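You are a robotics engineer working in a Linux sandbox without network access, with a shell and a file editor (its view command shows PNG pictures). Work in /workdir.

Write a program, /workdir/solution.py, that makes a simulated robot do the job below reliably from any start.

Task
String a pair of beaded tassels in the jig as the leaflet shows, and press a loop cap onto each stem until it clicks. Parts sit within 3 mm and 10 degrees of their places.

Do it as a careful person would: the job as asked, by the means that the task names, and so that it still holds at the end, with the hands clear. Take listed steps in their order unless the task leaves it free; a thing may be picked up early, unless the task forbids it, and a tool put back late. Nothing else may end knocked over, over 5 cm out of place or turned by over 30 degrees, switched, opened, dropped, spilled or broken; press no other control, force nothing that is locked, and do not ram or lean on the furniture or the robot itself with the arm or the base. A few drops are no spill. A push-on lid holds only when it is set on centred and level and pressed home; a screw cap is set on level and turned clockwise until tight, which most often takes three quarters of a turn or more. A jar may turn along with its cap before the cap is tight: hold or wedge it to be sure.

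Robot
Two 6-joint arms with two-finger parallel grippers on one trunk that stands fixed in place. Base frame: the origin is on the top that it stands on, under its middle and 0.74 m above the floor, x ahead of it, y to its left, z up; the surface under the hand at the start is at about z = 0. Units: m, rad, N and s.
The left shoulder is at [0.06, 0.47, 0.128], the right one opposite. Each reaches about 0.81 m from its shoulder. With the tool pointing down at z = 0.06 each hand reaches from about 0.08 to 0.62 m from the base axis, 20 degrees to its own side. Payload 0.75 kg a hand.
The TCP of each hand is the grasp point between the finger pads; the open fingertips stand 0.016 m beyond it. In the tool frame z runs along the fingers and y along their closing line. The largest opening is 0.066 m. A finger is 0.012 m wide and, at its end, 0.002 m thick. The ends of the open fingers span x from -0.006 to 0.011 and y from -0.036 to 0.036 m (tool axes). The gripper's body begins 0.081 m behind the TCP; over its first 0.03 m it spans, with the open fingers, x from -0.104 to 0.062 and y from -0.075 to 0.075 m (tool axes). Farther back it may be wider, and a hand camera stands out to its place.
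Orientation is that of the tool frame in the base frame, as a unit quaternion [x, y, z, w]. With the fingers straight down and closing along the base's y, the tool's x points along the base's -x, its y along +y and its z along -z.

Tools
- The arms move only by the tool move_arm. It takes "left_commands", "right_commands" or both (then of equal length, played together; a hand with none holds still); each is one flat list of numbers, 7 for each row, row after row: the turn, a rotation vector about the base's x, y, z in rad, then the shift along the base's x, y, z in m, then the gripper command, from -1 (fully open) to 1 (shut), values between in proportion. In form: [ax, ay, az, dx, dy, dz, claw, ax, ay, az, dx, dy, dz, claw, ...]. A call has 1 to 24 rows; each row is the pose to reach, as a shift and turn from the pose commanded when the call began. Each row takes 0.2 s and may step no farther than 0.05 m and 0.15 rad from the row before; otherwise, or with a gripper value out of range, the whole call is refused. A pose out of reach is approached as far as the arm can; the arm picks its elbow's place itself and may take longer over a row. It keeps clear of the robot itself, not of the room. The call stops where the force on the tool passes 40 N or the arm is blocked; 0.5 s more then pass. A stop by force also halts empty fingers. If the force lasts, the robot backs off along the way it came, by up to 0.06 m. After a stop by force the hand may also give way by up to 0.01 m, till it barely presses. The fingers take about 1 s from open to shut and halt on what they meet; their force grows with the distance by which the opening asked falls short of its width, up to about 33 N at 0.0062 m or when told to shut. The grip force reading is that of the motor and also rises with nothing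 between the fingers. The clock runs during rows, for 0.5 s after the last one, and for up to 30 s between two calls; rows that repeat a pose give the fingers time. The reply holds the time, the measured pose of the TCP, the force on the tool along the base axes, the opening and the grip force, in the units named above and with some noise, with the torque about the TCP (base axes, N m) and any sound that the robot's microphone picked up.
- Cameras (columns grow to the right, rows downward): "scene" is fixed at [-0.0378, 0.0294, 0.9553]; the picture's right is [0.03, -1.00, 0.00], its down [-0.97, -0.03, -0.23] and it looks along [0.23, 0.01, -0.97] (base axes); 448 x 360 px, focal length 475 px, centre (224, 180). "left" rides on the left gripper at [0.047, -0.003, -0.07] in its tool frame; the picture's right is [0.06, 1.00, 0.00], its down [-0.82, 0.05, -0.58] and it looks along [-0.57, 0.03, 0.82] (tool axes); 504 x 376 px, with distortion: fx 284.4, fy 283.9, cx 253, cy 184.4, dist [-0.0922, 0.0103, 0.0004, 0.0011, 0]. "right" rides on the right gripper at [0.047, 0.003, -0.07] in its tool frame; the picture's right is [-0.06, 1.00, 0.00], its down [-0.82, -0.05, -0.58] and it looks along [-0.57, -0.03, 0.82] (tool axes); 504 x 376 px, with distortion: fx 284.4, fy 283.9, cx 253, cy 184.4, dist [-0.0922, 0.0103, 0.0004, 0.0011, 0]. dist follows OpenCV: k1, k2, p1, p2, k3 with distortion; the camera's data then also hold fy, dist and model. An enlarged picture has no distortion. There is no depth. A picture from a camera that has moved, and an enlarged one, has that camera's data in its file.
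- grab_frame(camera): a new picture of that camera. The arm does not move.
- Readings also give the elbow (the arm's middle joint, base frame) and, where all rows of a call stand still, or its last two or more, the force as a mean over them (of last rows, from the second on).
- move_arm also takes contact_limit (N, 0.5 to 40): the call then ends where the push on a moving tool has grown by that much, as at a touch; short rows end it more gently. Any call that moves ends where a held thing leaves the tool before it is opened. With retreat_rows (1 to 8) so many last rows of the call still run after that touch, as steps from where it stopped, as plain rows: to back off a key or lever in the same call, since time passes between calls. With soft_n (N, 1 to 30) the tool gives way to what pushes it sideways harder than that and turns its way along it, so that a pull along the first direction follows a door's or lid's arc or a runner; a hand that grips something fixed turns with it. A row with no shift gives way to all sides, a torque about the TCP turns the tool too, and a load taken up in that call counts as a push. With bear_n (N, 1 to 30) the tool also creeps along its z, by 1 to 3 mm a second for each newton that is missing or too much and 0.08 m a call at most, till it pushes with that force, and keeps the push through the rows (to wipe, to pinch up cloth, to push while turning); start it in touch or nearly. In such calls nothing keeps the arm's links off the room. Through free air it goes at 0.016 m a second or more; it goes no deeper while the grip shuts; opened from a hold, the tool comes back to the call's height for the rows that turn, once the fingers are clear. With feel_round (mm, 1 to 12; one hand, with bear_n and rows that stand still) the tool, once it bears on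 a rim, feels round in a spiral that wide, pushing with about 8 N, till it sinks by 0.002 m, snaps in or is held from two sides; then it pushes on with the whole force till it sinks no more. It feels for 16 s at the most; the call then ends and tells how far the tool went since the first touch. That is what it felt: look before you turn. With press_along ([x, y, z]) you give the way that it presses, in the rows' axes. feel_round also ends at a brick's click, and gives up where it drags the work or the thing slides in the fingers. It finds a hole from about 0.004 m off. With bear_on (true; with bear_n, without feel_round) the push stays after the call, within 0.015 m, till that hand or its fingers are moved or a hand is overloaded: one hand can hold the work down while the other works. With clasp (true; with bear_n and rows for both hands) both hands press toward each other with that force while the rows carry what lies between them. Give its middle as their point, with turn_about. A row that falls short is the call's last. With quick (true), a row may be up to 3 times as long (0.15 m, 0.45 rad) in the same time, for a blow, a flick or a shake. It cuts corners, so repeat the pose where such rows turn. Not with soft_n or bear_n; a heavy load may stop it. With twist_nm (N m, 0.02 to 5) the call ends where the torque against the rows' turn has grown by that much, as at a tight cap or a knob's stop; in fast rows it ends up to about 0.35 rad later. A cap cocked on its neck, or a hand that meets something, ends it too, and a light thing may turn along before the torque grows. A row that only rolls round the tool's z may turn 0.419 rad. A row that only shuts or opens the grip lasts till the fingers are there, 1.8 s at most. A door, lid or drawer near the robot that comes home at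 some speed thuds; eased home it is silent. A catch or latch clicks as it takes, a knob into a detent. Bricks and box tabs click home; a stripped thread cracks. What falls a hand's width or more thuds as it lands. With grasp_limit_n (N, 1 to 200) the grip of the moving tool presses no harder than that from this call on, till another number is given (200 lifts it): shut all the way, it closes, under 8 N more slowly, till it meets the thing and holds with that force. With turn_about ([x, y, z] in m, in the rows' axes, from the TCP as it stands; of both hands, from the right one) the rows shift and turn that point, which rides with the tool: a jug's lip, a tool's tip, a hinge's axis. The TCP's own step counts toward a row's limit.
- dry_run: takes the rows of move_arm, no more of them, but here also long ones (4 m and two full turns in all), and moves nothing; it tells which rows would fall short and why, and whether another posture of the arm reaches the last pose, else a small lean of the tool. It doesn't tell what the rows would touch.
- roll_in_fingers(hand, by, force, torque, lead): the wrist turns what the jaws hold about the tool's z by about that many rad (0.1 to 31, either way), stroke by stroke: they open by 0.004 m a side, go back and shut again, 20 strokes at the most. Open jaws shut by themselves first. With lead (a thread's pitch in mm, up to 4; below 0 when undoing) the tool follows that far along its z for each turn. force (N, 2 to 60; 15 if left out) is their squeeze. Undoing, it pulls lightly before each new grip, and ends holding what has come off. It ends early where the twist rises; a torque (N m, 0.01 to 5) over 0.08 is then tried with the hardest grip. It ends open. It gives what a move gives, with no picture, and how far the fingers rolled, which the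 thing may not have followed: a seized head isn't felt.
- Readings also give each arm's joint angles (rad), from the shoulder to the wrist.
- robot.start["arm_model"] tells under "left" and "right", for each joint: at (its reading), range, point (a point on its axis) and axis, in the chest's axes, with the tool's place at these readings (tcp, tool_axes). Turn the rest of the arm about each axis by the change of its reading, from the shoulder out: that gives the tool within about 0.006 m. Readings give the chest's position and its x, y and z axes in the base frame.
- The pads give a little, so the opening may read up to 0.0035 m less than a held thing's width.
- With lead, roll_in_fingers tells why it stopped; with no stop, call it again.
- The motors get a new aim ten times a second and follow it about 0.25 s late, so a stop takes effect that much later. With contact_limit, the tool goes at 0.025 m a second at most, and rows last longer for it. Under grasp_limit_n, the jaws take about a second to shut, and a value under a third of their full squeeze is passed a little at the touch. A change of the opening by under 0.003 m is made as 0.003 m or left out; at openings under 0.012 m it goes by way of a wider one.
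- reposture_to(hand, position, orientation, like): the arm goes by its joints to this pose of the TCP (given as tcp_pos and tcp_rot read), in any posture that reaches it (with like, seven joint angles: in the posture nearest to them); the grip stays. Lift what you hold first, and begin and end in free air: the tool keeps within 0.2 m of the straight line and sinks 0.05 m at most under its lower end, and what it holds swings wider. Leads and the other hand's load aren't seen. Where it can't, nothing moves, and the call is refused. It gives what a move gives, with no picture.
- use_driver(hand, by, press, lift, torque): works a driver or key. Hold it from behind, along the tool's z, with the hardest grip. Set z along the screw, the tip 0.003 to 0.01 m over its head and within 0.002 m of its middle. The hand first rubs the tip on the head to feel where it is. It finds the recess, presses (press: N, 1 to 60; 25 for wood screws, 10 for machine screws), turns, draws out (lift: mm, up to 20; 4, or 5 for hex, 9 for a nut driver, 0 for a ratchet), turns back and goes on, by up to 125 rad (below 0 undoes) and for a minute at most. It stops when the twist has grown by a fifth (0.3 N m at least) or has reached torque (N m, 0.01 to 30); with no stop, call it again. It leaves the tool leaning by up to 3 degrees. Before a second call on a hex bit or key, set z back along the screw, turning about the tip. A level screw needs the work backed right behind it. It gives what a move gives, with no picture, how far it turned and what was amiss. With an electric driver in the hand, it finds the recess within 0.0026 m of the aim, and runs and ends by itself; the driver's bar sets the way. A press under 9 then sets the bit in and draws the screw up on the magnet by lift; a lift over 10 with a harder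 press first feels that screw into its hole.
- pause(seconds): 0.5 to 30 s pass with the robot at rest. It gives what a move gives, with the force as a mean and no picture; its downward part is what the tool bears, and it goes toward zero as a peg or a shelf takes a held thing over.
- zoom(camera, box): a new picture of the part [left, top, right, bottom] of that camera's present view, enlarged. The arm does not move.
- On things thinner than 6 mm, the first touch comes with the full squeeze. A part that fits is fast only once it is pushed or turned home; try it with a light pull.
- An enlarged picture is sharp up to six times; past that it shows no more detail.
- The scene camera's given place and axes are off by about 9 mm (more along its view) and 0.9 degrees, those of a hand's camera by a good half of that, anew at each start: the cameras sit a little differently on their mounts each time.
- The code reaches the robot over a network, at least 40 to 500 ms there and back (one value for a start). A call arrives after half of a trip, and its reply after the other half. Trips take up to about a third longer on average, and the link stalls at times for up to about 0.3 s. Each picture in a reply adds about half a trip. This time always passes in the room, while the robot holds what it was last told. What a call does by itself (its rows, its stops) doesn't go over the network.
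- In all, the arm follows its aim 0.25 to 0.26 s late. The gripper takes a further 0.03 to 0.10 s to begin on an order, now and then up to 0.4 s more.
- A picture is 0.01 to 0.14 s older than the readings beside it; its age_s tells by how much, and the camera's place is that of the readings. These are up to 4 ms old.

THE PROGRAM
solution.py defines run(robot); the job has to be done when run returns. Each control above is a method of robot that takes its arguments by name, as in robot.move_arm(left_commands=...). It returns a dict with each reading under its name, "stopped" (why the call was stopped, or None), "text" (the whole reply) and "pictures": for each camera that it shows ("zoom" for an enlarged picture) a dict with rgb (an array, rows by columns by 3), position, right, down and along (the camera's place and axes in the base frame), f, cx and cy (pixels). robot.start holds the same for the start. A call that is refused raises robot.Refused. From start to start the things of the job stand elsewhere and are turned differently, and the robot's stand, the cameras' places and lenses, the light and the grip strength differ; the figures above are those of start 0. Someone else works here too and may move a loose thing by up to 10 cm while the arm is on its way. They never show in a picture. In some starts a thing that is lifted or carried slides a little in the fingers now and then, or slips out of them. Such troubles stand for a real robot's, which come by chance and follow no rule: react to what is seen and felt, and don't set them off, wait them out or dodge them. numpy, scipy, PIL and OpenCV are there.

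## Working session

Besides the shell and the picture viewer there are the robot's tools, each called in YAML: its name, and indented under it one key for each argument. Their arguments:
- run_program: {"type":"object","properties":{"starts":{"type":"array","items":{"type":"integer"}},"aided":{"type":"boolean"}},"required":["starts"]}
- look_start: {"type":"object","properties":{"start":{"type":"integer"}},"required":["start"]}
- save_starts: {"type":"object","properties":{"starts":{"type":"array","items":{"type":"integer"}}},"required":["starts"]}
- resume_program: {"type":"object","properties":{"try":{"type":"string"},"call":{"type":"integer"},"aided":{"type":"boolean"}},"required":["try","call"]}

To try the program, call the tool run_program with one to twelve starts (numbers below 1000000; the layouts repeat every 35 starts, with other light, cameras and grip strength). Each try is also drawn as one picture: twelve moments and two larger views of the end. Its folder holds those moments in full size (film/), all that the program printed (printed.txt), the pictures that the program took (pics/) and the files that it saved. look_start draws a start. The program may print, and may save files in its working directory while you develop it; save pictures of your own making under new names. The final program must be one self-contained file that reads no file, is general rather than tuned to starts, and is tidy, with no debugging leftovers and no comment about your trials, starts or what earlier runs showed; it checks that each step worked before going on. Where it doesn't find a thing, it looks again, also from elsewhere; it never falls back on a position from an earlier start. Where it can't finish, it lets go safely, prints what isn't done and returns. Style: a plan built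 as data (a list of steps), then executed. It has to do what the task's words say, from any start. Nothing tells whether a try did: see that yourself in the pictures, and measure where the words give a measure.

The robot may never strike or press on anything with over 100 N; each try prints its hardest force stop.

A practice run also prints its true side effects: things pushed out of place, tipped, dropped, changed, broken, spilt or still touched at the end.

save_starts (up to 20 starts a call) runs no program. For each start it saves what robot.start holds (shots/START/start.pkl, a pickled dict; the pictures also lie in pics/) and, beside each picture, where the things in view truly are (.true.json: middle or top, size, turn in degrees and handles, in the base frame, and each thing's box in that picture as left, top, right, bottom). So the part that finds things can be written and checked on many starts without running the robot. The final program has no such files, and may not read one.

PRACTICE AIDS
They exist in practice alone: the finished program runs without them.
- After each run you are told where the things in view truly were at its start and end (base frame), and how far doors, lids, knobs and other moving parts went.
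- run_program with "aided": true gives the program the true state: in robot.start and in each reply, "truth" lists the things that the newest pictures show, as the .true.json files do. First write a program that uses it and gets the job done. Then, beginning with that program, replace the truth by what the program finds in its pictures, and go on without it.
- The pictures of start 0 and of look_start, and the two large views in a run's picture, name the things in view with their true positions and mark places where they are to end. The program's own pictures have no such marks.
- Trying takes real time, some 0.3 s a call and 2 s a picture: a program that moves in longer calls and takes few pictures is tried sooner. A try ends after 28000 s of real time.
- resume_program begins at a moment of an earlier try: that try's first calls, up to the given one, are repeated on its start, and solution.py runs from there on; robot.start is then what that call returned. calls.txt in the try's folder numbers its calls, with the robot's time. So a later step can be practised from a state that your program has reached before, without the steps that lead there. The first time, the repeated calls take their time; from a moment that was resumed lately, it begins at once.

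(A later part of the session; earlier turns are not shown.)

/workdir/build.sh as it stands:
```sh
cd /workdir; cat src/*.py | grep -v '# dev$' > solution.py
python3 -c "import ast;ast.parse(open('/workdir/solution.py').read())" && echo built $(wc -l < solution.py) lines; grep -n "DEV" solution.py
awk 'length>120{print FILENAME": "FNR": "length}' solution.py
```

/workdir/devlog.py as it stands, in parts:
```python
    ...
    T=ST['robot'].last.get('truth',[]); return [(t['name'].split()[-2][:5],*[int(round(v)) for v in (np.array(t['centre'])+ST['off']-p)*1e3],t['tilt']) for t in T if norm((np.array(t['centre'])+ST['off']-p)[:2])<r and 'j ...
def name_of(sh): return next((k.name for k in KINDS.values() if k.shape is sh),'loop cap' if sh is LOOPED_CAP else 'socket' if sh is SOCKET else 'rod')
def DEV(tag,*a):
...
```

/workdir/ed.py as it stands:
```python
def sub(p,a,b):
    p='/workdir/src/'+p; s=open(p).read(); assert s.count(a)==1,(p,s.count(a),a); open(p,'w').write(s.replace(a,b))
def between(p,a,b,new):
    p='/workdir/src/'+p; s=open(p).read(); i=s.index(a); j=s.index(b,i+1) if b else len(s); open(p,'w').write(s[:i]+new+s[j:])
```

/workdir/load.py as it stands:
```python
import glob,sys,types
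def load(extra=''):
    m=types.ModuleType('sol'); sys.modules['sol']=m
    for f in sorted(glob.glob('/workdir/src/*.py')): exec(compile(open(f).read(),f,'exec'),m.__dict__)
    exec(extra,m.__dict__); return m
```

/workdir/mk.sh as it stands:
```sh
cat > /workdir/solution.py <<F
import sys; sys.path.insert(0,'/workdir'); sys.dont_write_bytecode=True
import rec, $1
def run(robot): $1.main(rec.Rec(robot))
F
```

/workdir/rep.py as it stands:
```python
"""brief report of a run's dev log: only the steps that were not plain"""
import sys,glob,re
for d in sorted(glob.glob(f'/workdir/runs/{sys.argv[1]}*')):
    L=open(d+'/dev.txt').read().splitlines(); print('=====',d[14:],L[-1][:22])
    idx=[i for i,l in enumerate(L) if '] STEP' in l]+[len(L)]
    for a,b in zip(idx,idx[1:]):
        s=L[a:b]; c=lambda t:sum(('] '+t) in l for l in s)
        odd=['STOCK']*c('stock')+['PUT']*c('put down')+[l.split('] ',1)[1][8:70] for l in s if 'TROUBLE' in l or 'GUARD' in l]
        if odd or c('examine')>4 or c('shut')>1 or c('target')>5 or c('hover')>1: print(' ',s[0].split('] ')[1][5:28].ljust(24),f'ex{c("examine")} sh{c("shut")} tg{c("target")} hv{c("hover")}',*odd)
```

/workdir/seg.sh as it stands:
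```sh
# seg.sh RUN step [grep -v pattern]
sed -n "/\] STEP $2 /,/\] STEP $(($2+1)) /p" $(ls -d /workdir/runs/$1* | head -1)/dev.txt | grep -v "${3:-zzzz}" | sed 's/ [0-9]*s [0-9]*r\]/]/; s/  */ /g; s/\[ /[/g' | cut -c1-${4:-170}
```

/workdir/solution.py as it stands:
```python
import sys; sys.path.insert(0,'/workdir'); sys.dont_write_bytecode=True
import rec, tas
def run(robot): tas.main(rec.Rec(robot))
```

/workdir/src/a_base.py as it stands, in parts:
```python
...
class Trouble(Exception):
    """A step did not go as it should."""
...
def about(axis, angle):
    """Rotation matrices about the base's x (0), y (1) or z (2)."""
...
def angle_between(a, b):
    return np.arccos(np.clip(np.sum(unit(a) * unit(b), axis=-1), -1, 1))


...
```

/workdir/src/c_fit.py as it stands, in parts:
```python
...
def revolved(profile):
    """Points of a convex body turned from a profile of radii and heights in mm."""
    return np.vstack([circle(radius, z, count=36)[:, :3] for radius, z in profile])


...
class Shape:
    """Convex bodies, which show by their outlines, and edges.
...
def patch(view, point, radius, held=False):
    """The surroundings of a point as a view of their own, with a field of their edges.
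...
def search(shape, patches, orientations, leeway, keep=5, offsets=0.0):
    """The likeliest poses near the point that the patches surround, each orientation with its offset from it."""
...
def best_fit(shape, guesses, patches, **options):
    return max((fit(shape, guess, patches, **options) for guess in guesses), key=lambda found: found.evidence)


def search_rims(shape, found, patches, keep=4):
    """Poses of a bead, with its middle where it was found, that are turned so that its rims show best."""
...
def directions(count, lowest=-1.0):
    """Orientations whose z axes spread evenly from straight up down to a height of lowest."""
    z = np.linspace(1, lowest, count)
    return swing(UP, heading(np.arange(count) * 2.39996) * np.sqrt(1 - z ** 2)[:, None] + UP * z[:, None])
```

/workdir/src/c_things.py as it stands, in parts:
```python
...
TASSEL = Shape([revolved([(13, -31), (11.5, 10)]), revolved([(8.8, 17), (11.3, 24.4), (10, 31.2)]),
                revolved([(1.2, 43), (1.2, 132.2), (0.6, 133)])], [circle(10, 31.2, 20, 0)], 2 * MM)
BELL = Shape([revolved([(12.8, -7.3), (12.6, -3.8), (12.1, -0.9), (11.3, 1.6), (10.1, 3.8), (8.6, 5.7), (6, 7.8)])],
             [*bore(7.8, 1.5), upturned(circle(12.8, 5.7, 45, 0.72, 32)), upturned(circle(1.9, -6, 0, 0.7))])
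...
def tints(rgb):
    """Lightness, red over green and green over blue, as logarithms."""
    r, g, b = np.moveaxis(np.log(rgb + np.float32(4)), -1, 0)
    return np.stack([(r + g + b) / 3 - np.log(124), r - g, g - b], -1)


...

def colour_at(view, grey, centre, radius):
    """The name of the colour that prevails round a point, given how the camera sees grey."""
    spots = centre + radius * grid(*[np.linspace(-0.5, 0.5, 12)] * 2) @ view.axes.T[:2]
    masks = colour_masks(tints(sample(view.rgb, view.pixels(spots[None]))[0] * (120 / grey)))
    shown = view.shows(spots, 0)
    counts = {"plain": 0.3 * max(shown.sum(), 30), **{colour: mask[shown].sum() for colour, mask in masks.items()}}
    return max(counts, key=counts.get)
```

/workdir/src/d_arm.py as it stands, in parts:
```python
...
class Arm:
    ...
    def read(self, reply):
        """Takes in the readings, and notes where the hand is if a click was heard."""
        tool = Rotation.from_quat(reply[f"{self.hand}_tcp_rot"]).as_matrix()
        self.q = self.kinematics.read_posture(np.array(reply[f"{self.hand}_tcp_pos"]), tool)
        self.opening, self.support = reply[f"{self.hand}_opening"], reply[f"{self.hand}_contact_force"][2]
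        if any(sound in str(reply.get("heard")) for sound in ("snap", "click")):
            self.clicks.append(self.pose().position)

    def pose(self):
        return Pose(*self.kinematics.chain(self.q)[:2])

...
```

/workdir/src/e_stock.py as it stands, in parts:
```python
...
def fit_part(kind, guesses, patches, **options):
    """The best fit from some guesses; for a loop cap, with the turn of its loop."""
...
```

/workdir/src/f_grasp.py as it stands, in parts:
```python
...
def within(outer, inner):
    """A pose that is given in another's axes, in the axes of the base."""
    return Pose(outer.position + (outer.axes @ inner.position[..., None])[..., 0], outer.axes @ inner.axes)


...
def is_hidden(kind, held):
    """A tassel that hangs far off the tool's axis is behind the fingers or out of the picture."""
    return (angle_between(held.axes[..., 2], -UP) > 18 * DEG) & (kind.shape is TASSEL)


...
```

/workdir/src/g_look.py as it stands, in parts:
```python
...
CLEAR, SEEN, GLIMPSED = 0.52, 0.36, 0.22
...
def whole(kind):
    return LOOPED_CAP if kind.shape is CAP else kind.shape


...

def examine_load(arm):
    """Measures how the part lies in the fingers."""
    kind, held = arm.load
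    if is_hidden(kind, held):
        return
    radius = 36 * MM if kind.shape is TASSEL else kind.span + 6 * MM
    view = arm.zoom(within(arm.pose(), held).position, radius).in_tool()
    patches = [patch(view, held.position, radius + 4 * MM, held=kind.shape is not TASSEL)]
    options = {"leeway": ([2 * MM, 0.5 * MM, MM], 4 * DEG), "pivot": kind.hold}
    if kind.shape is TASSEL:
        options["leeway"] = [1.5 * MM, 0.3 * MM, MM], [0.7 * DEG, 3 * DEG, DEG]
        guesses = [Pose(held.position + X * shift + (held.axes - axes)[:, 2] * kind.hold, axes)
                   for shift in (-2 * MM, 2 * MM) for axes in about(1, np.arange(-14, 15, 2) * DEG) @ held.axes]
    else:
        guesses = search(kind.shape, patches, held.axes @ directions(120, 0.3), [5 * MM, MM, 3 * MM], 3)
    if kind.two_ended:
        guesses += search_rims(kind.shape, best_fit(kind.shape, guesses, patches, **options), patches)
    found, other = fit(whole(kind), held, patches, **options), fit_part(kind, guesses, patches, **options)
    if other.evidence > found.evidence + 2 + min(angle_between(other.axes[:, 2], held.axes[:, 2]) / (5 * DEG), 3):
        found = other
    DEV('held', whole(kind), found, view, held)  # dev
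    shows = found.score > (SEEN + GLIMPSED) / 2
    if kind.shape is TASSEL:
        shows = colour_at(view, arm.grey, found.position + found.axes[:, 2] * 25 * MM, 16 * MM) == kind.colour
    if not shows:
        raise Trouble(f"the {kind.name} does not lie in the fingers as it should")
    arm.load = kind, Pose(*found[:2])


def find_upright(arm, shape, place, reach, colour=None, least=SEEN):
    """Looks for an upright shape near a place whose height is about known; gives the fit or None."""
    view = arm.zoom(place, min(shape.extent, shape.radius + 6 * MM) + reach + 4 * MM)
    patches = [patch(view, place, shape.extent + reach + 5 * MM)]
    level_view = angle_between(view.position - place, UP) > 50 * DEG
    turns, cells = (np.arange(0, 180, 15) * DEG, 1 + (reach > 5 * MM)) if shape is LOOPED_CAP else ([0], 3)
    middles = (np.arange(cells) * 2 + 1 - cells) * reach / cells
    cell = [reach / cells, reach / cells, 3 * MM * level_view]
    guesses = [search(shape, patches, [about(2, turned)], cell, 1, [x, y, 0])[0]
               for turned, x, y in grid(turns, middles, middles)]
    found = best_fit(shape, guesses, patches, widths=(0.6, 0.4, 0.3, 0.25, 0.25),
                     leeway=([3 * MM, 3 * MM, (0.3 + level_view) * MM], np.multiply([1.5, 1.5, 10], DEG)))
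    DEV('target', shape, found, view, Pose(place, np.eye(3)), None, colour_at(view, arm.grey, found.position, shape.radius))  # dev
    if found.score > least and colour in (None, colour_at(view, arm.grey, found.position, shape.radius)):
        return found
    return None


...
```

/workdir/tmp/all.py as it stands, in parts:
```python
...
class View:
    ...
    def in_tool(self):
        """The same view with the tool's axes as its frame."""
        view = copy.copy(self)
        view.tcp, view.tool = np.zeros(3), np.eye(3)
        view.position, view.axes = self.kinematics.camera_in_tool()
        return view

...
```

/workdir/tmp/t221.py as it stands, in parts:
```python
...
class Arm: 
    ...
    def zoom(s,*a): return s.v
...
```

```bash
cd /workdir && cat > tmp/e.py <<'E'
import ed
ed.sub('c_things.py','''BELL = Shape(''','''TASSEL_OUTLINE = Shape([revolved([(13, -31), (12.4, 0), (11.55, 24.4), (10.25, 31.2)])])
BELL = Shape(''')
ed.sub('c_things.py','''def colour_at(view''','''def pink_silhouette(view, grey):
    """The same view showing only where it is pink, with fringes and narrow gaps closed."""
    tint, view = tints(view.rgb * (120 / grey)), copy.copy(view)
    pink = np.uint8(cv2.GaussianBlur(tint[..., 1] - tint[..., 2], (0, 0), 1) > 0.28)
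    pink = cv2.morphologyEx(pink, cv2.MORPH_CLOSE, cv2.getStructuringElement(cv2.MORPH_ELLIPSE, (21, 21)))
    view.rgb = cv2.GaussianBlur(np.dstack([100 + 50 * pink] * 3), (0, 0), 1.5)
    return view


def colour_at(view''')
s=open('src/g_look.py').read()
a=s.index('def examine_load(arm):'); b=s.index('def find_upright(')
s=s[:a]+'''def likelier(found, other, held):
    """Of two fits of a load, the first, which starts from how it was held, unless the other is clearly better."""
    lead = 2 + min(angle_between(other.axes[:, 2], held.axes[:, 2]) / (5 * DEG), 3)
    return other if other.evidence > found.evidence + lead else found


def fit_held_tassel(arm, kind, held):
    """How a tassel hangs from the fingers, by its silhouette since its fringe has no clean edges; or None."""
    view = arm.zoom(within(arm.pose(), held).position, 36 * MM).in_tool()
    patches = [patch(pink_silhouette(view, arm.grey), held.position, 40 * MM)]
    options = {"leeway": (np.multiply([1.5, 0.5, 0.4], MM), np.multiply([0.7, 3, 1], DEG)), "pivot": kind.hold}
    guesses = [Pose(held.position + X * shift + (held.axes - axes)[:, 2] * kind.hold, axes)
               for shift in (-2 * MM, 2 * MM) for axes in about(1, np.arange(-14, 15, 2) * DEG) @ held.axes]
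    found = likelier(fit(TASSEL_OUTLINE, held, patches, **options),
                     best_fit(TASSEL_OUTLINE, guesses, patches, **options), held)
    DEV('held', TASSEL_OUTLINE, found, view, held)  # dev
    head = found.position + found.axes[:, 2] * 25 * MM
    return found if colour_at(view, arm.grey, head, 16 * MM) == kind.colour else None


def fit_held_bead(arm, kind, held):
    """How a bead or cap lies between the pads, or None."""
    view = arm.zoom(within(arm.pose(), held).position, kind.span + 6 * MM).in_tool()
    patches = [patch(view, held.position, kind.span + 10 * MM, held=True)]
    options = {"leeway": ([2 * MM, 0.5 * MM, MM], 4 * DEG), "pivot": kind.hold}
    guesses = search(kind.shape, patches, held.axes @ directions(120, 0.3), [5 * MM, MM, 3 * MM], 3)
    if kind.two_ended:
        guesses += search_rims(kind.shape, best_fit(kind.shape, guesses, patches, **options), patches)
    found = likelier(fit(whole(kind), held, patches, **options), fit_part(kind, guesses, patches, **options), held)
    DEV('held', whole(kind), found, view, held)  # dev
    return found if found.score > (SEEN + GLIMPSED) / 2 else None


def examine_load(arm):
    """Measures how the part lies in the fingers."""
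    kind, held = arm.load
    if not is_hidden(kind, held):
        found = (fit_held_tassel if kind.shape is TASSEL else fit_held_bead)(arm, kind, held)
        if found is None:
            raise Trouble(f"the {kind.name} does not lie in the fingers as it should")
        arm.load = kind, Pose(*found[:2])


'''+s[b:]
open('src/g_look.py','w').write(s)
E
PYTHONPATH=. python3 tmp/e.py; sed -i "s/'loop cap' if sh is LOOPED_CAP else/'tassel' if sh is TASSEL_OUTLINE else 'loop cap' if sh is LOOPED_CAP else/" devlog.py; python3 -c "
from load import load; S=load()"; sh mk.sh tas
```

```text
(no output)
```

run_program:
  starts: [221,131,103,149,216,156]
  aided: true

```text
start 221: the program ran to its end; ended at 200 s after 103 calls; force stops 0; side effects: none; picture: runs/042_start221/film.png
truly, at the start (base frame, m): tassel jig middle [0.188, -0.025, 0.021], turned 131.0 degrees; pink tassel middle [0.309, 0.261, 0.09], turned 90.0 degrees; brass bell cap middle [0.253, 0.261, 0.016], turned 90.0 degrees; pink silk ball middle [0.309, 0.205, 0.02], turned 90.0 degrees; stone spacer middle [0.165, 0.21, 0.009], turned -166.0 degrees; green drum bead middle [0.214, 0.202, 0.019], turned -131.0 degrees; stone spacer middle [0.309, 0.149, 0.013], turned 90.0 degrees; pearl bead middle [0.253, 0.205, 0.015], turned 90.0 degrees; pink tassel middle [0.309, -0.281, 0.09], turned 90.0 degrees; brass bell cap middle [0.253, -0.281, 0.016], turned 90.0 degrees; pink silk ball middle [0.197, -0.225, 0.02], turned 90.0 degrees; stone spacer middle [0.181, -0.135, 0.008], turned 161.0 degrees; green drum bead middle [0.314, -0.233, 0.02], turned -131.0 degrees; stone spacer middle [0.309, -0.169, 0.013], turned 90.0 degrees; brass loop cap middle [0.194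, 0.123, 0.015], turned -3.0 degrees; brass loop cap middle [0.253, -0.225, 0.02], turned 90.0 degrees
truly, at the end (base frame, m): tassel jig middle [0.188, -0.025, 0.021], turned 131.0 degrees; pink tassel middle [0.155, 0.013, 0.096], turned 98.0 degrees; brass bell cap middle [0.252, 0.261, 0.016], turned 90.0 degrees; pink silk ball middle [0.309, 0.206, 0.02], turned 90.0 degrees; stone spacer middle [0.164, 0.21, 0.009], turned -167.0 degrees; green drum bead middle [0.214, 0.202, 0.019], turned -131.0 degrees; stone spacer middle [0.309, 0.15, 0.013], turned 90.0 degrees; pearl bead middle [0.253, 0.205, 0.015], turned 90.0 degrees; pink tassel middle [0.221, -0.063, 0.096], turned 116.0 degrees; brass bell cap middle [0.252, -0.281, 0.016], turned 90.0 degrees; pink silk ball middle [0.196, -0.225, 0.02], turned 90.0 degrees; stone spacer middle [0.181, -0.135, 0.008], turned 160.0 degrees; green drum bead middle [0.313, -0.234, 0.019], turned -130.0 degrees; pearl bead middle [0.196, -0.281, 0.015], turned 90.0 degrees; brass loop cap middle [0.194, 0.125, 0.015], turned 83.0 degrees; brass loop cap middle [0.252, -0.225, 0.02], turned 90.0 degrees
Both tassels are strung and both caps have clicked.

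start 131: the program ran to its end; ended at 173 s after 113 calls; force stops 0; side effects: none; picture: runs/042_start131/film.png
truly, at the start (base frame, m): tassel jig middle [0.25, 0.014, 0.021], turned -36.0 degrees; pink tassel middle [0.309, 0.261, 0.09], turned 90.0 degrees; brass bell cap middle [0.281, 0.203, 0.016], turned 150.0 degrees; pink silk ball middle [0.378, 0.211, 0.012], turned 65.0 degrees; stone spacer middle [0.199, 0.218, 0.013], turned 14.0 degrees; green drum bead middle [0.211, 0.274, 0.019], turned 108.0 degrees; stone spacer middle [0.262, 0.297, 0.005], turned 180.0 degrees; pearl bead middle [0.162, 0.241, 0.007], turned -171.0 degrees; pink tassel middle [0.309, -0.281, 0.09], turned 90.0 degrees; brass bell cap middle [0.265, -0.316, 0.013], turned 23.0 degrees; pink silk ball middle [0.22, -0.229, 0.02], turned -1.0 degrees; stone spacer middle [0.197, -0.169, 0.013], turned 90.0 degrees; green drum bead middle [0.309, -0.225, 0.019], turned 90.0 degrees; stone spacer middle [0.309, -0.169, 0.013], turned 90.0 degrees; brass loop cap middle [0.212, 0.119, 0.011], turned -100.0 degrees; brass loop cap middle [0.236, -0.266, 0.015], turned 48.0 degrees
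truly, at the end (base frame, m): tassel jig middle [0.25, 0.014, 0.021], turned -36.0 degrees; pink tassel middle [0.21, 0.044, 0.096], turned 60.0 degrees; brass bell cap middle [0.281, 0.203, 0.016], turned 150.0 degrees; pink silk ball middle [0.378, 0.211, 0.012], turned 65.0 degrees; stone spacer middle [0.199, 0.218, 0.013], turned 14.0 degrees; green drum bead middle [0.211, 0.274, 0.019], turned 108.0 degrees; stone spacer middle [0.262, 0.297, 0.005], turned 180.0 degrees; pearl bead middle [0.162, 0.241, 0.007], turned -171.0 degrees; pink tassel middle [0.291, -0.015, 0.096], turned 149.0 degrees; brass bell cap middle [0.265, -0.316, 0.013], turned 23.0 degrees; pink silk ball middle [0.22, -0.229, 0.02], turned 0.0 degrees; stone spacer middle [0.197, -0.169, 0.013], turned 90.0 degrees; green drum bead middle [0.309, -0.225, 0.019], turned 90.0 degrees; stone spacer middle [0.309, -0.169, 0.013], turned 90.0 degrees; pearl bead middle [0.141, -0.209, 0.007], turned 20.0 degrees; brass loop cap middle [0.212, 0.119, 0.011], turned -100.0 degrees
Both tassels are strung and both caps have clicked.

start 103: the program ran to its end; ended at 190 s after 122 calls; force stops 0; side effects: none; picture: runs/042_start103/film.png
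truly, at the start (base frame, m): tassel jig middle [0.238, -0.029, 0.021], turned -171.0 degrees; pink tassel middle [0.359, 0.261, 0.09], turned 90.0 degrees; brass bell cap middle [0.303, 0.261, 0.016], turned 90.0 degrees; pink silk ball middle [0.359, 0.205, 0.02], turned 90.0 degrees; stone spacer middle [0.154, 0.235, 0.005], turned 47.0 degrees; green drum bead middle [0.247, 0.261, 0.019], turned 90.0 degrees; stone spacer middle [0.359, 0.149, 0.013], turned 90.0 degrees; pearl bead middle [0.229, 0.218, 0.015], turned -131.0 degrees; pink tassel middle [0.359, -0.281, 0.09], turned 90.0 degrees; brass bell cap middle [0.303, -0.281, 0.016], turned 90.0 degrees; pink silk ball middle [0.251, -0.126, 0.012], turned 137.0 degrees; stone spacer middle [0.246, -0.192, 0.013], turned -60.0 degrees; green drum bead middle [0.253, -0.29, 0.019], turned 104.0 degrees; stone spacer middle [0.365, -0.133, 0.005], turned -27.0 degrees; pearl bead middle [0.204, -0.23, 0.008], turned 51.0 degrees; brass loop cap middle [0.234, 0.107, 0.007], turned -57.0 degrees
truly, at the end (base frame, m): tassel jig middle [0.238, -0.029, 0.021], turned -171.0 degrees; pink tassel middle [0.288, -0.022, 0.096], turned 112.0 degrees; brass bell cap middle [0.303, 0.261, 0.016], turned 90.0 degrees; pink silk ball middle [0.359, 0.205, 0.02], turned 90.0 degrees; stone spacer middle [0.154, 0.235, 0.005], turned 47.0 degrees; green drum bead middle [0.247, 0.261, 0.019], turned 90.0 degrees; stone spacer middle [0.359, 0.149, 0.013], turned 90.0 degrees; pearl bead middle [0.229, 0.218, 0.015], turned -130.0 degrees; pink tassel middle [0.189, -0.036, 0.096], turned 113.0 degrees; brass bell cap middle [0.303, -0.281, 0.016], turned 90.0 degrees; pink silk ball middle [0.251, -0.126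, 0.012], turned 137.0 degrees; stone spacer middle [0.246, -0.192, 0.013], turned -60.0 degrees; green drum bead middle [0.253, -0.29, 0.019], turned 104.0 degrees; stone spacer middle [0.365, -0.133, 0.005], turned -27.0 degrees; pearl bead middle [0.204, -0.23, 0.008], turned 51.0 degrees; brass loop cap middle [0.234, 0.107, 0.007], turned -57.0 degrees
Both tassels are strung and both caps have clicked.

start 149: the program ran to its end; ended at 200 s after 118 calls; force stops 0; side effects: none; picture: runs/042_start149/film.png
truly, at the start (base frame, m): tassel jig middle [0.326, 0.074, 0.021], turned -23.0 degrees; pink tassel middle [0.359, 0.361, 0.09], turned 90.0 degrees; brass bell cap middle [0.303, 0.361, 0.016], turned 90.0 degrees; pink silk ball middle [0.424, 0.306, 0.012], turned 118.0 degrees; stone spacer middle [0.125, 0.343, 0.005], turned 121.0 degrees; stone spacer middle [0.359, 0.249, 0.013], turned 90.0 degrees; pink tassel middle [0.359, -0.168, 0.09], turned 95.0 degrees; brass bell cap middle [0.289, -0.19, 0.016], turned 171.0 degrees; pink silk ball middle [0.283, -0.115, 0.02], turned 156.0 degrees; stone spacer middle [0.238, -0.066, 0.013], turned 95.0 degrees; green drum bead middle [0.354, -0.112, 0.019], turned 95.0 degrees; stone spacer middle [0.35, -0.056, 0.013], turned 95.0 degrees; pearl bead middle [0.247, -0.177, 0.015], turned 95.0 degrees; brass loop cap middle [0.354, 0.194, 0.007], turned -44.0 degrees; brass loop cap middle [0.325, -0.132, 0.015], turned -163.0 degrees; red drum bead middle [0.294, -0.061, 0.019], turned 95.0 degrees
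truly, at the end (base frame, m): tassel jig middle [0.326, 0.074, 0.021], turned -23.0 degrees; pink tassel middle [0.281, 0.094, 0.096], turned 45.0 degrees; brass bell cap middle [0.302, 0.361, 0.016], turned 90.0 degrees; pink silk ball middle [0.424, 0.306, 0.012], turned 118.0 degrees; stone spacer middle [0.125, 0.343, 0.005], turned 121.0 degrees; stone spacer middle [0.359, 0.249, 0.013], turned 90.0 degrees; pink tassel middle [0.373, 0.054, 0.096], turned 158.0 degrees; brass bell cap middle [0.288, -0.19, 0.016], turned 170.0 degrees; pink silk ball middle [0.283, -0.115, 0.02], turned 156.0 degrees; stone spacer middle [0.238, -0.066, 0.013], turned 95.0 degrees; green drum bead middle [0.354, -0.112, 0.019], turned 95.0 degrees; stone spacer middle [0.35, -0.056, 0.013], turned 95.0 degrees; pearl bead middle [0.247, -0.177, 0.015], turned 95.0 degrees; brass loop cap middle [0.354, 0.194, 0.007], turned -44.0 degrees; brass loop cap middle [0.326, -0.134, 0.015], turned -75.0 degrees; pink scarf middle [0.395, 0.558, 0.018], its own corners [[0.434, 0.533, 0.001], [0.495, 0.64, 0.001], [0.3, 0.651, 0.001], [0.266, 0.491, 0.001]], 37% lying open
Both tassels are strung and both caps have clicked.

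start 216: the program ran to its end; ended at 211 s after 100 calls; force stops 0; side effects: none; picture: runs/042_start216/film.png
truly, at the start (base frame, m): tassel jig middle [0.266, 0.025, 0.021], turned -163.0 degrees; pink tassel middle [0.309, 0.311, 0.09], turned 90.0 degrees; brass bell cap middle [0.253, 0.311, 0.016], turned 90.0 degrees; pink silk ball middle [0.309, 0.255, 0.02], turned 90.0 degrees; stone spacer middle [0.123, 0.278, 0.005], turned 158.0 degrees; green drum bead middle [0.192, 0.354, 0.01], turned 178.0 degrees; stone spacer middle [0.333, 0.217, 0.013], turned -16.0 degrees; pearl bead middle [0.248, 0.264, 0.015], turned -150.0 degrees; pink tassel middle [0.309, -0.231, 0.09], turned 90.0 degrees; brass bell cap middle [0.175, -0.244, 0.016], turned -164.0 degrees; pink silk ball middle [0.197, -0.175, 0.02], turned 90.0 degrees; stone spacer middle [0.209, -0.083, 0.009], turned 4.0 degrees; green drum bead middle [0.309, -0.175, 0.019], turned 90.0 degrees; stone spacer middle [0.334, -0.087, 0.009], turned -99.0 degrees; pearl bead middle [0.142, -0.114, 0.007], turned 6.0 degrees; brass loop cap middle [0.21, 0.235, 0.015], turned 103.0 degrees
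truly, at the end (base frame, m): tassel jig middle [0.266, 0.025, 0.021], turned -163.0 degrees; pink tassel middle [0.314, 0.04, 0.096], turned 85.0 degrees; brass bell cap middle [0.253, 0.311, 0.016], turned 90.0 degrees; pink silk ball middle [0.309, 0.255, 0.02], turned 90.0 degrees; stone spacer middle [0.123, 0.278, 0.005], turned 158.0 degrees; green drum bead middle [0.192, 0.354, 0.01], turned 178.0 degrees; stone spacer middle [0.333, 0.217, 0.013], turned -16.0 degrees; pearl bead middle [0.248, 0.264, 0.015], turned -150.0 degrees; pink tassel middle [0.218, 0.01, 0.096], turned 123.0 degrees; brass bell cap middle [0.175, -0.244, 0.016], turned -164.0 degrees; pink silk ball middle [0.197, -0.175, 0.02], turned 90.0 degrees; stone spacer middle [0.209, -0.083, 0.009], turned 4.0 degrees; green drum bead middle [0.309, -0.175, 0.019], turned 90.0 degrees; stone spacer middle [0.334, -0.087, 0.009], turned -99.0 degrees; pearl bead middle [0.142, -0.114, 0.007], turned 6.0 degrees; brass loop cap middle [0.211, 0.236, 0.014], turned 38.0 degrees
Both tassels are strung and both caps have clicked.

start 156: the program ran to its end; ended at 190 s after 95 calls; force stops 0; side effects: none; picture: runs/042_start156/film.png
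truly, at the start (base frame, m): tassel jig middle [0.321, -0.06, 0.021], turned 179.0 degrees; pink tassel middle [0.359, 0.261, 0.09], turned 90.0 degrees; brass bell cap middle [0.303, 0.261, 0.016], turned 90.0 degrees; pink silk ball middle [0.197, 0.328, 0.012], turned 76.0 degrees; stone spacer middle [0.247, 0.205, 0.013], turned 90.0 degrees; green drum bead middle [0.266, 0.278, 0.019], turned 81.0 degrees; stone spacer middle [0.359, 0.149, 0.013], turned 90.0 degrees; pearl bead middle [0.136, 0.23, 0.007], turned 115.0 degrees; pink tassel middle [0.359, -0.281, 0.09], turned 90.0 degrees; brass bell cap middle [0.303, -0.281, 0.016], turned 90.0 degrees; pink silk ball middle [0.233, -0.223, 0.02], turned 87.0 degrees; stone spacer middle [0.309, -0.21, 0.013], turned -175.0 degrees; green drum bead middle [0.375, -0.188, 0.019], turned 8.0 degrees; stone spacer middle [0.388, -0.133, 0.005], turned 125.0 degrees; brass loop cap middle [0.233, 0.115, 0.01], turned -108.0 degrees; blue silk ball middle [0.303, 0.149, 0.02], turned 90.0 degrees
truly, at the end (base frame, m): tassel jig middle [0.321, -0.06, 0.021], turned 179.0 degrees; pink tassel middle [0.272, -0.059, 0.096], turned 33.0 degrees; brass bell cap middle [0.303, 0.261, 0.016], turned 90.0 degrees; pink silk ball middle [0.197, 0.328, 0.012], turned 76.0 degrees; stone spacer middle [0.247, 0.205, 0.013], turned 90.0 degrees; green drum bead middle [0.266, 0.278, 0.019], turned 81.0 degrees; stone spacer middle [0.359, 0.149, 0.013], turned 90.0 degrees; pearl bead middle [0.136, 0.23, 0.007], turned 115.0 degrees; pink tassel middle [0.371, -0.061, 0.096], turned 87.0 degrees; brass bell cap middle [0.303, -0.281, 0.016], turned 90.0 degrees; pink silk ball middle [0.233, -0.223, 0.02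], turned 87.0 degrees; green drum bead middle [0.375, -0.188, 0.019], turned 8.0 degrees; stone spacer middle [0.388, -0.133, 0.005], turned 125.0 degrees; pearl bead middle [0.247, -0.281, 0.015], turned 90.0 degrees; brass loop cap middle [0.233, 0.115, 0.01], turned -108.0 degrees; brass loop cap middle [0.229, -0.111, 0.007], turned -79.0 degrees
Both tassels are strung and both caps have clicked.
```

```bash
cd /workdir; python3 rep.py 042; for s in 221 131 103 149 216 156; do echo == $s; grep -h "held\|hover\|down\|shut" runs/042_start$s/dev.txt | sed 's/ [0-9]*s [0-9]*r\]/]/; s/  */ /g; s/\[ /[/g' | cut -c1-110 | grep -A1 hover | grep -v "^--"; done; sh seg.sh 042_start221 0 pick
```

```text
===== 042_start103 [121 185s 479r] done [
  0 set the tassel in pla  ex1 sh1 tg5 hv2
===== 042_start131 [112 168s 505r] done [
  1 set the tassel in pla  ex1 sh1 tg5 hv2
===== 042_start149 [117 196s 515r] done [
  1 set the tassel in pla  ex2 sh2 tg3 hv1 PUT
===== 042_start156 [94 185s 497r] done [(
===== 042_start216 [99 205s 535r] done [(
===== 042_start221 [102 195s 530r] done [
  0 set the tassel in pla  ex1 sh1 tg5 hv2
== 221
[55] hover miss [-0.2 -0.3 -0.4] F [1.0, -8.9, 0.9] op 1.1 
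[56] down miss [1.2 -1.5 8.3] F [0.5, -11.7, 10.6] op 1.1 
[66] hover miss [0.4 -0.2 1.2] F [-2.5, 14.3, -4.2] op 1.1 
[67] down miss [-2. -0.7 1. ] F [0.2, -3.9, 4.2] op 1.1 
[94] hover miss [0.6 -0. 0.4] F [1.6, 1.9, 4.7] op 1.3 
[95] down miss [-0.2 -1.3 -1.2] F [1.3, 2.5, 4.4] op 1.3 
== 131
[59] hover miss [0.2 -0.1 -0.3] F [1.5, -2.9, -0.9] op 1.3 
[60] down miss [0.2 -0.4 1.7] F [-0.3, -1.9, 4.4] op 1.3 
[90] hover miss [0.3 0.7 0.1] F [5.7, 15.6, 1.4] op 1.3 
[91] down miss [-0.8 0.3 5.5] F [2.8, 6.4, 6.7] op 1.3 
[104] hover miss [-0.1 -0.6 0.1] F [-6.0, -15.5, -5.3] op 1.3 
[105] down miss [-2.3 0.2 2. ] F [7.1, 16.5, 3.8] op 1.3 
== 103
[64] hover miss [2.5 -0.8 3.4] F [10.6, -19.0, 4.6] op 1.3 
[65] down miss [0.8 -0.5 7.3] F [-1.2, 2.0, -0.7] op 1.3 
[82] hover miss [-0.6 0.3 0.3] F [-0.3, 1.1, 0.4] op 1.3 
[83] down miss [-0.7 1. 2.5] F [10.1, -18.3, 3.0] op 1.3 
[113] hover miss [-0.5 0.5 0.3] F [-1.8, -3.2, 0.1] op 1.0 
[114] down miss [0.4 0.7 -0.3] F [1.0, 1.3, 4.9] op 1.0 
== 149
[62] hover miss [0.3 -0.3 0.7] F [7.5, -12.4, 1.7] op 1.2 
[63] down miss [-2.1 -1. 1. ] F [-0.6, -1.4, 4.5] op 1.2 
[109] hover miss [-1.3 0.5 0.6] F [-10.7, 11.3, -5.1] op 1.4 
[110] down miss [-0.3 0.7 -1.2] F [11.6, -14.1, 2.4] op 1.4 
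== 216
[61] hover miss [-0.6 0.3 1.2] F [-9.2, 13.2, -7.2] op 1.3 
[62] down miss [0.8 -0. 1.9] F [1.9, -1.4, 5.2] op 1.3 
[91] hover miss [0.1 0. -0.5] F [-2.1, -11.1, -1.4] op 1.3 
[92] down miss [0.4 0.2 -1.1] F [5.2, 18.7, 2.9] op 1.3 
== 156
[59] hover miss [0.1 -0.1 0. ] F [-0.7, 2.3, 2.2] op 1.3 
[60] down miss [-2.1 -0.3 -1.3] F [5.3, -17.0, 2.8] op 1.3 
[86] hover miss [-0.2 -0.2 0.9] F [0.6, 1.6, 4.0] op 1.0 
[87] down miss [-0.7 -0.4 -1.5] F [-6.0, -7.1, 0.5] op 1.0 
[40] STEP 0 set the tassel in place 0
[42] examine tassel #1 0.52 at [313.9 257.3 37.7] moved [0.1 0.2 0.8] tilt 1 [('pink', -3, -1, 52, 0)] {'tasse': 29, 'silk ': 12} 1 pink
[44] grasp miss [-0.8 0.3 -0.4] cost 0.3 jaws 21 tilt 5 pitch 5 spot [-3.6 0. 94.7]
[45] shut opening 1.1 force 33.5 
[47] held tassel #2 0.53 at [-5.3 0.5 93.8] moved [-2.6 -0. 0. ] turned 2 pitch 6 roll -0 
[49] target socket #3 0.78 at [157.1 10.4 39.9] moved [-0.3 2.2 -0.1] tilt 1 plain
[51] target socket #4 0.81 at [157. 10.5 39.9] moved [-0.4 2.3 -0.1] tilt 1 plain
[51] crossing [157.1 10.5 40.1] [0.1]
[53] held tassel #5 0.63 at [-4.9 0.3 93.8] moved [0.4 -0.2 -0. ] turned 1 pitch 5 roll 0 
[55] hover miss [-0.2 -0.3 -0.4] F [1.0, -8.9, 0.9] op 1.1 
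[56] down miss [1.2 -1.5 8.3] F [0.5, -11.7, 10.6] op 1.1 
[58] held tassel #6 0.60 at [-4.6 0.2 93.8] moved [0.3 -0.1 0. ] turned 0 pitch 5 roll 0 
[60] target socket #7 0.79 at [157. 10.2 39.9] moved [-0.1 -0.3 -0.1] tilt 1 plain
[62] target socket #8 0.83 at [157. 10.4 39.8] moved [-0.1 -0. -0.2] tilt 1 plain
[62] crossing [157. 10.3 39.9] [0.2]
[64] held tassel #9 0.65 at [-4.5 0.5 93.7] moved [0.1 0.3 -0.1] turned 0 pitch 5 roll -0 
[66] hover miss [0.4 -0.2 1.2] F [-2.5, 14.3, -4.2] op 1.1 
[67] down miss [-2. -0.7 1. ] F [0.2, -3.9, 4.2] op 1.1 
[68] held tassel #10 0.44 at [-4.3 1.3 93.7] moved [0.2 0.8 -0. ] turned 1 pitch 4 roll -1 
[69] down miss [-1.5 -0.4 1.8] F [0.2, -4.0, 4.9] op 1.1 
[70] down miss [-1.4 -0.1 1. ] F [-0.1, -4.9, 4.0] op 1.1 
[71] held tassel #11 0.34 at [-6.1 1.5 93.6] moved [-1.8 0.2 -0.1] turned 3 pitch 7 roll -1 
[74] target rod #12 0.70 at [157.8 11.1 178. ] moved [0.8 0.8 0. ] tilt 0 brass
[74] done [('pink', 0, -2, 96, 0)]
[74] STEP 1 set the tassel in place 1
```

```bash
cd /workdir && sh build.sh && python3 -m pyflakes solution.py 2>/dev/null | head; grep -n "def likelier" -A48 solution.py | head -70
```

```text
built 2142 lines
1651:def likelier(found, other, held):
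1652-    """Of two fits of a load, the first, which starts from how it was held, unless the other is clearly better."""
1653-    lead = 2 + min(angle_between(other.axes[:, 2], held.axes[:, 2]) / (5 * DEG), 3)
1654-    return other if other.evidence > found.evidence + lead else found
1655-
1656-
1657-def fit_held_tassel(arm, kind, held):
1658-    """How a tassel hangs from the fingers, by its silhouette since its fringe has no clean edges; or None."""
1659-    view = arm.zoom(within(arm.pose(), held).position, 36 * MM).in_tool()
1660-    patches = [patch(pink_silhouette(view, arm.grey), held.position, 40 * MM)]
1661-    options = {"leeway": (np.multiply([1.5, 0.5, 0.4], MM), np.multiply([0.7, 3, 1], DEG)), "pivot": kind.hold}
1662-    guesses = [Pose(held.position + X * shift + (held.axes - axes)[:, 2] * kind.hold, axes)
1663-               for shift in (-2 * MM, 2 * MM) for axes in about(1, np.arange(-14, 15, 2) * DEG) @ held.axes]
1664-    found = likelier(fit(TASSEL_OUTLINE, held, patches, **options),
1665-                     best_fit(TASSEL_OUTLINE, guesses, patches, **options), held)
1666-    head = found.position + found.axes[:, 2] * 25 * MM
1667-    return found if colour_at(view, arm.grey, head, 16 * MM) == kind.colour else None
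1668-
1669-
1670-def fit_held_bead(arm, kind, held):
1671-    """How a bead or cap lies between the pads, or None."""
1672-    view = arm.zoom(within(arm.pose(), held).position, kind.span + 6 * MM).in_tool()
1673-    patches = [patch(view, held.position, kind.span + 10 * MM, held=True)]
1674-    options = {"leeway": ([2 * MM, 0.5 * MM, MM], 4 * DEG), "pivot": kind.hold}
1675-    guesses = search(kind.shape, patches, held.axes @ directions(120, 0.3), [5 * MM, MM, 3 * MM], 3)
1676-    if kind.two_ended:
1677-        guesses += search_rims(kind.shape, best_fit(kind.shape, guesses, patches, **options), patches)
1678-    found = likelier(fit(whole(kind), held, patches, **options), fit_part(kind, guesses, patches, **options), held)
1679-    return found if found.score > (SEEN + GLIMPSED) / 2 else None
1680-
1681-
1682-def examine_load(arm):
1683-    """Measures how the part lies in the fingers."""
1684-    kind, held = arm.load
1685-    if not is_hidden(kind, held):
1686-        found = (fit_held_tassel if kind.shape is TASSEL else fit_held_bead)(arm, kind, held)
1687-        if found is None:
1688-            raise Trouble(f"the {kind.name} does not lie in the fingers as it should")
1689-        arm.load = kind, Pose(*found[:2])
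1690-
1691-
1692-def find_upright(arm, shape, place, reach, colour=None, least=SEEN):
1693-    """Looks for an upright shape near a place whose height is about known; gives the fit or None."""
1694-    view = arm.zoom(place, min(shape.extent, shape.radius + 6 * MM) + reach + 4 * MM)
1695-    patches = [patch(view, place, shape.extent + reach + 5 * MM)]
1696-    level_view = angle_between(view.position - place, UP) > 50 * DEG
1697-    turns, cells = (np.arange(0, 180, 15) * DEG, 1 + (reach > 5 * MM)) if shape is LOOPED_CAP else ([0], 3)
1698-    middles = (np.arange(cells) * 2 + 1 - cells) * reach / cells
1699-    cell = [reach / cells, reach / cells, 3 * MM * level_view]
```

```bash
cd /workdir && sh build.sh && wc -l solution.py && python3 -c "import ast;ast.parse(open('solution.py').read());print('ok')" && head -40 solution.py && md5sum solution.py
```

```text
built 2142 lines
2142 solution.py
ok
"""Strings a pair of beaded tassels in the jig and presses a loop cap onto each stem."""
import contextlib
import copy
import itertools
from collections import namedtuple

import cv2
import numpy as np
from scipy import ndimage
from scipy.sparse.csgraph import dijkstra
from scipy.spatial.transform import Rotation

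MM = 0.001
DEG = np.pi / 180
X, Y, UP = np.eye(3)
HANDS = ("left", "right")


class Trouble(Exception):
    """A step did not go as it should."""


class Halt(Trouble):
    """A move through free air did not get to its end."""


# What may cut a step short: a mishap in the room, or pictures in which there is nothing to reckon with.
MISHAPS = (Trouble, ArithmeticError, LookupError, ValueError, cv2.error)


# ---------------------------------------------------------------- geometry

def norm(v):
    return np.sqrt(np.sum(np.square(v), axis=-1))


def unit(v):
    return np.asarray(v) / np.maximum(norm(v), 1e-12)[..., None]


92515801fa717cddf4f66cc48439932d  solution.py
```

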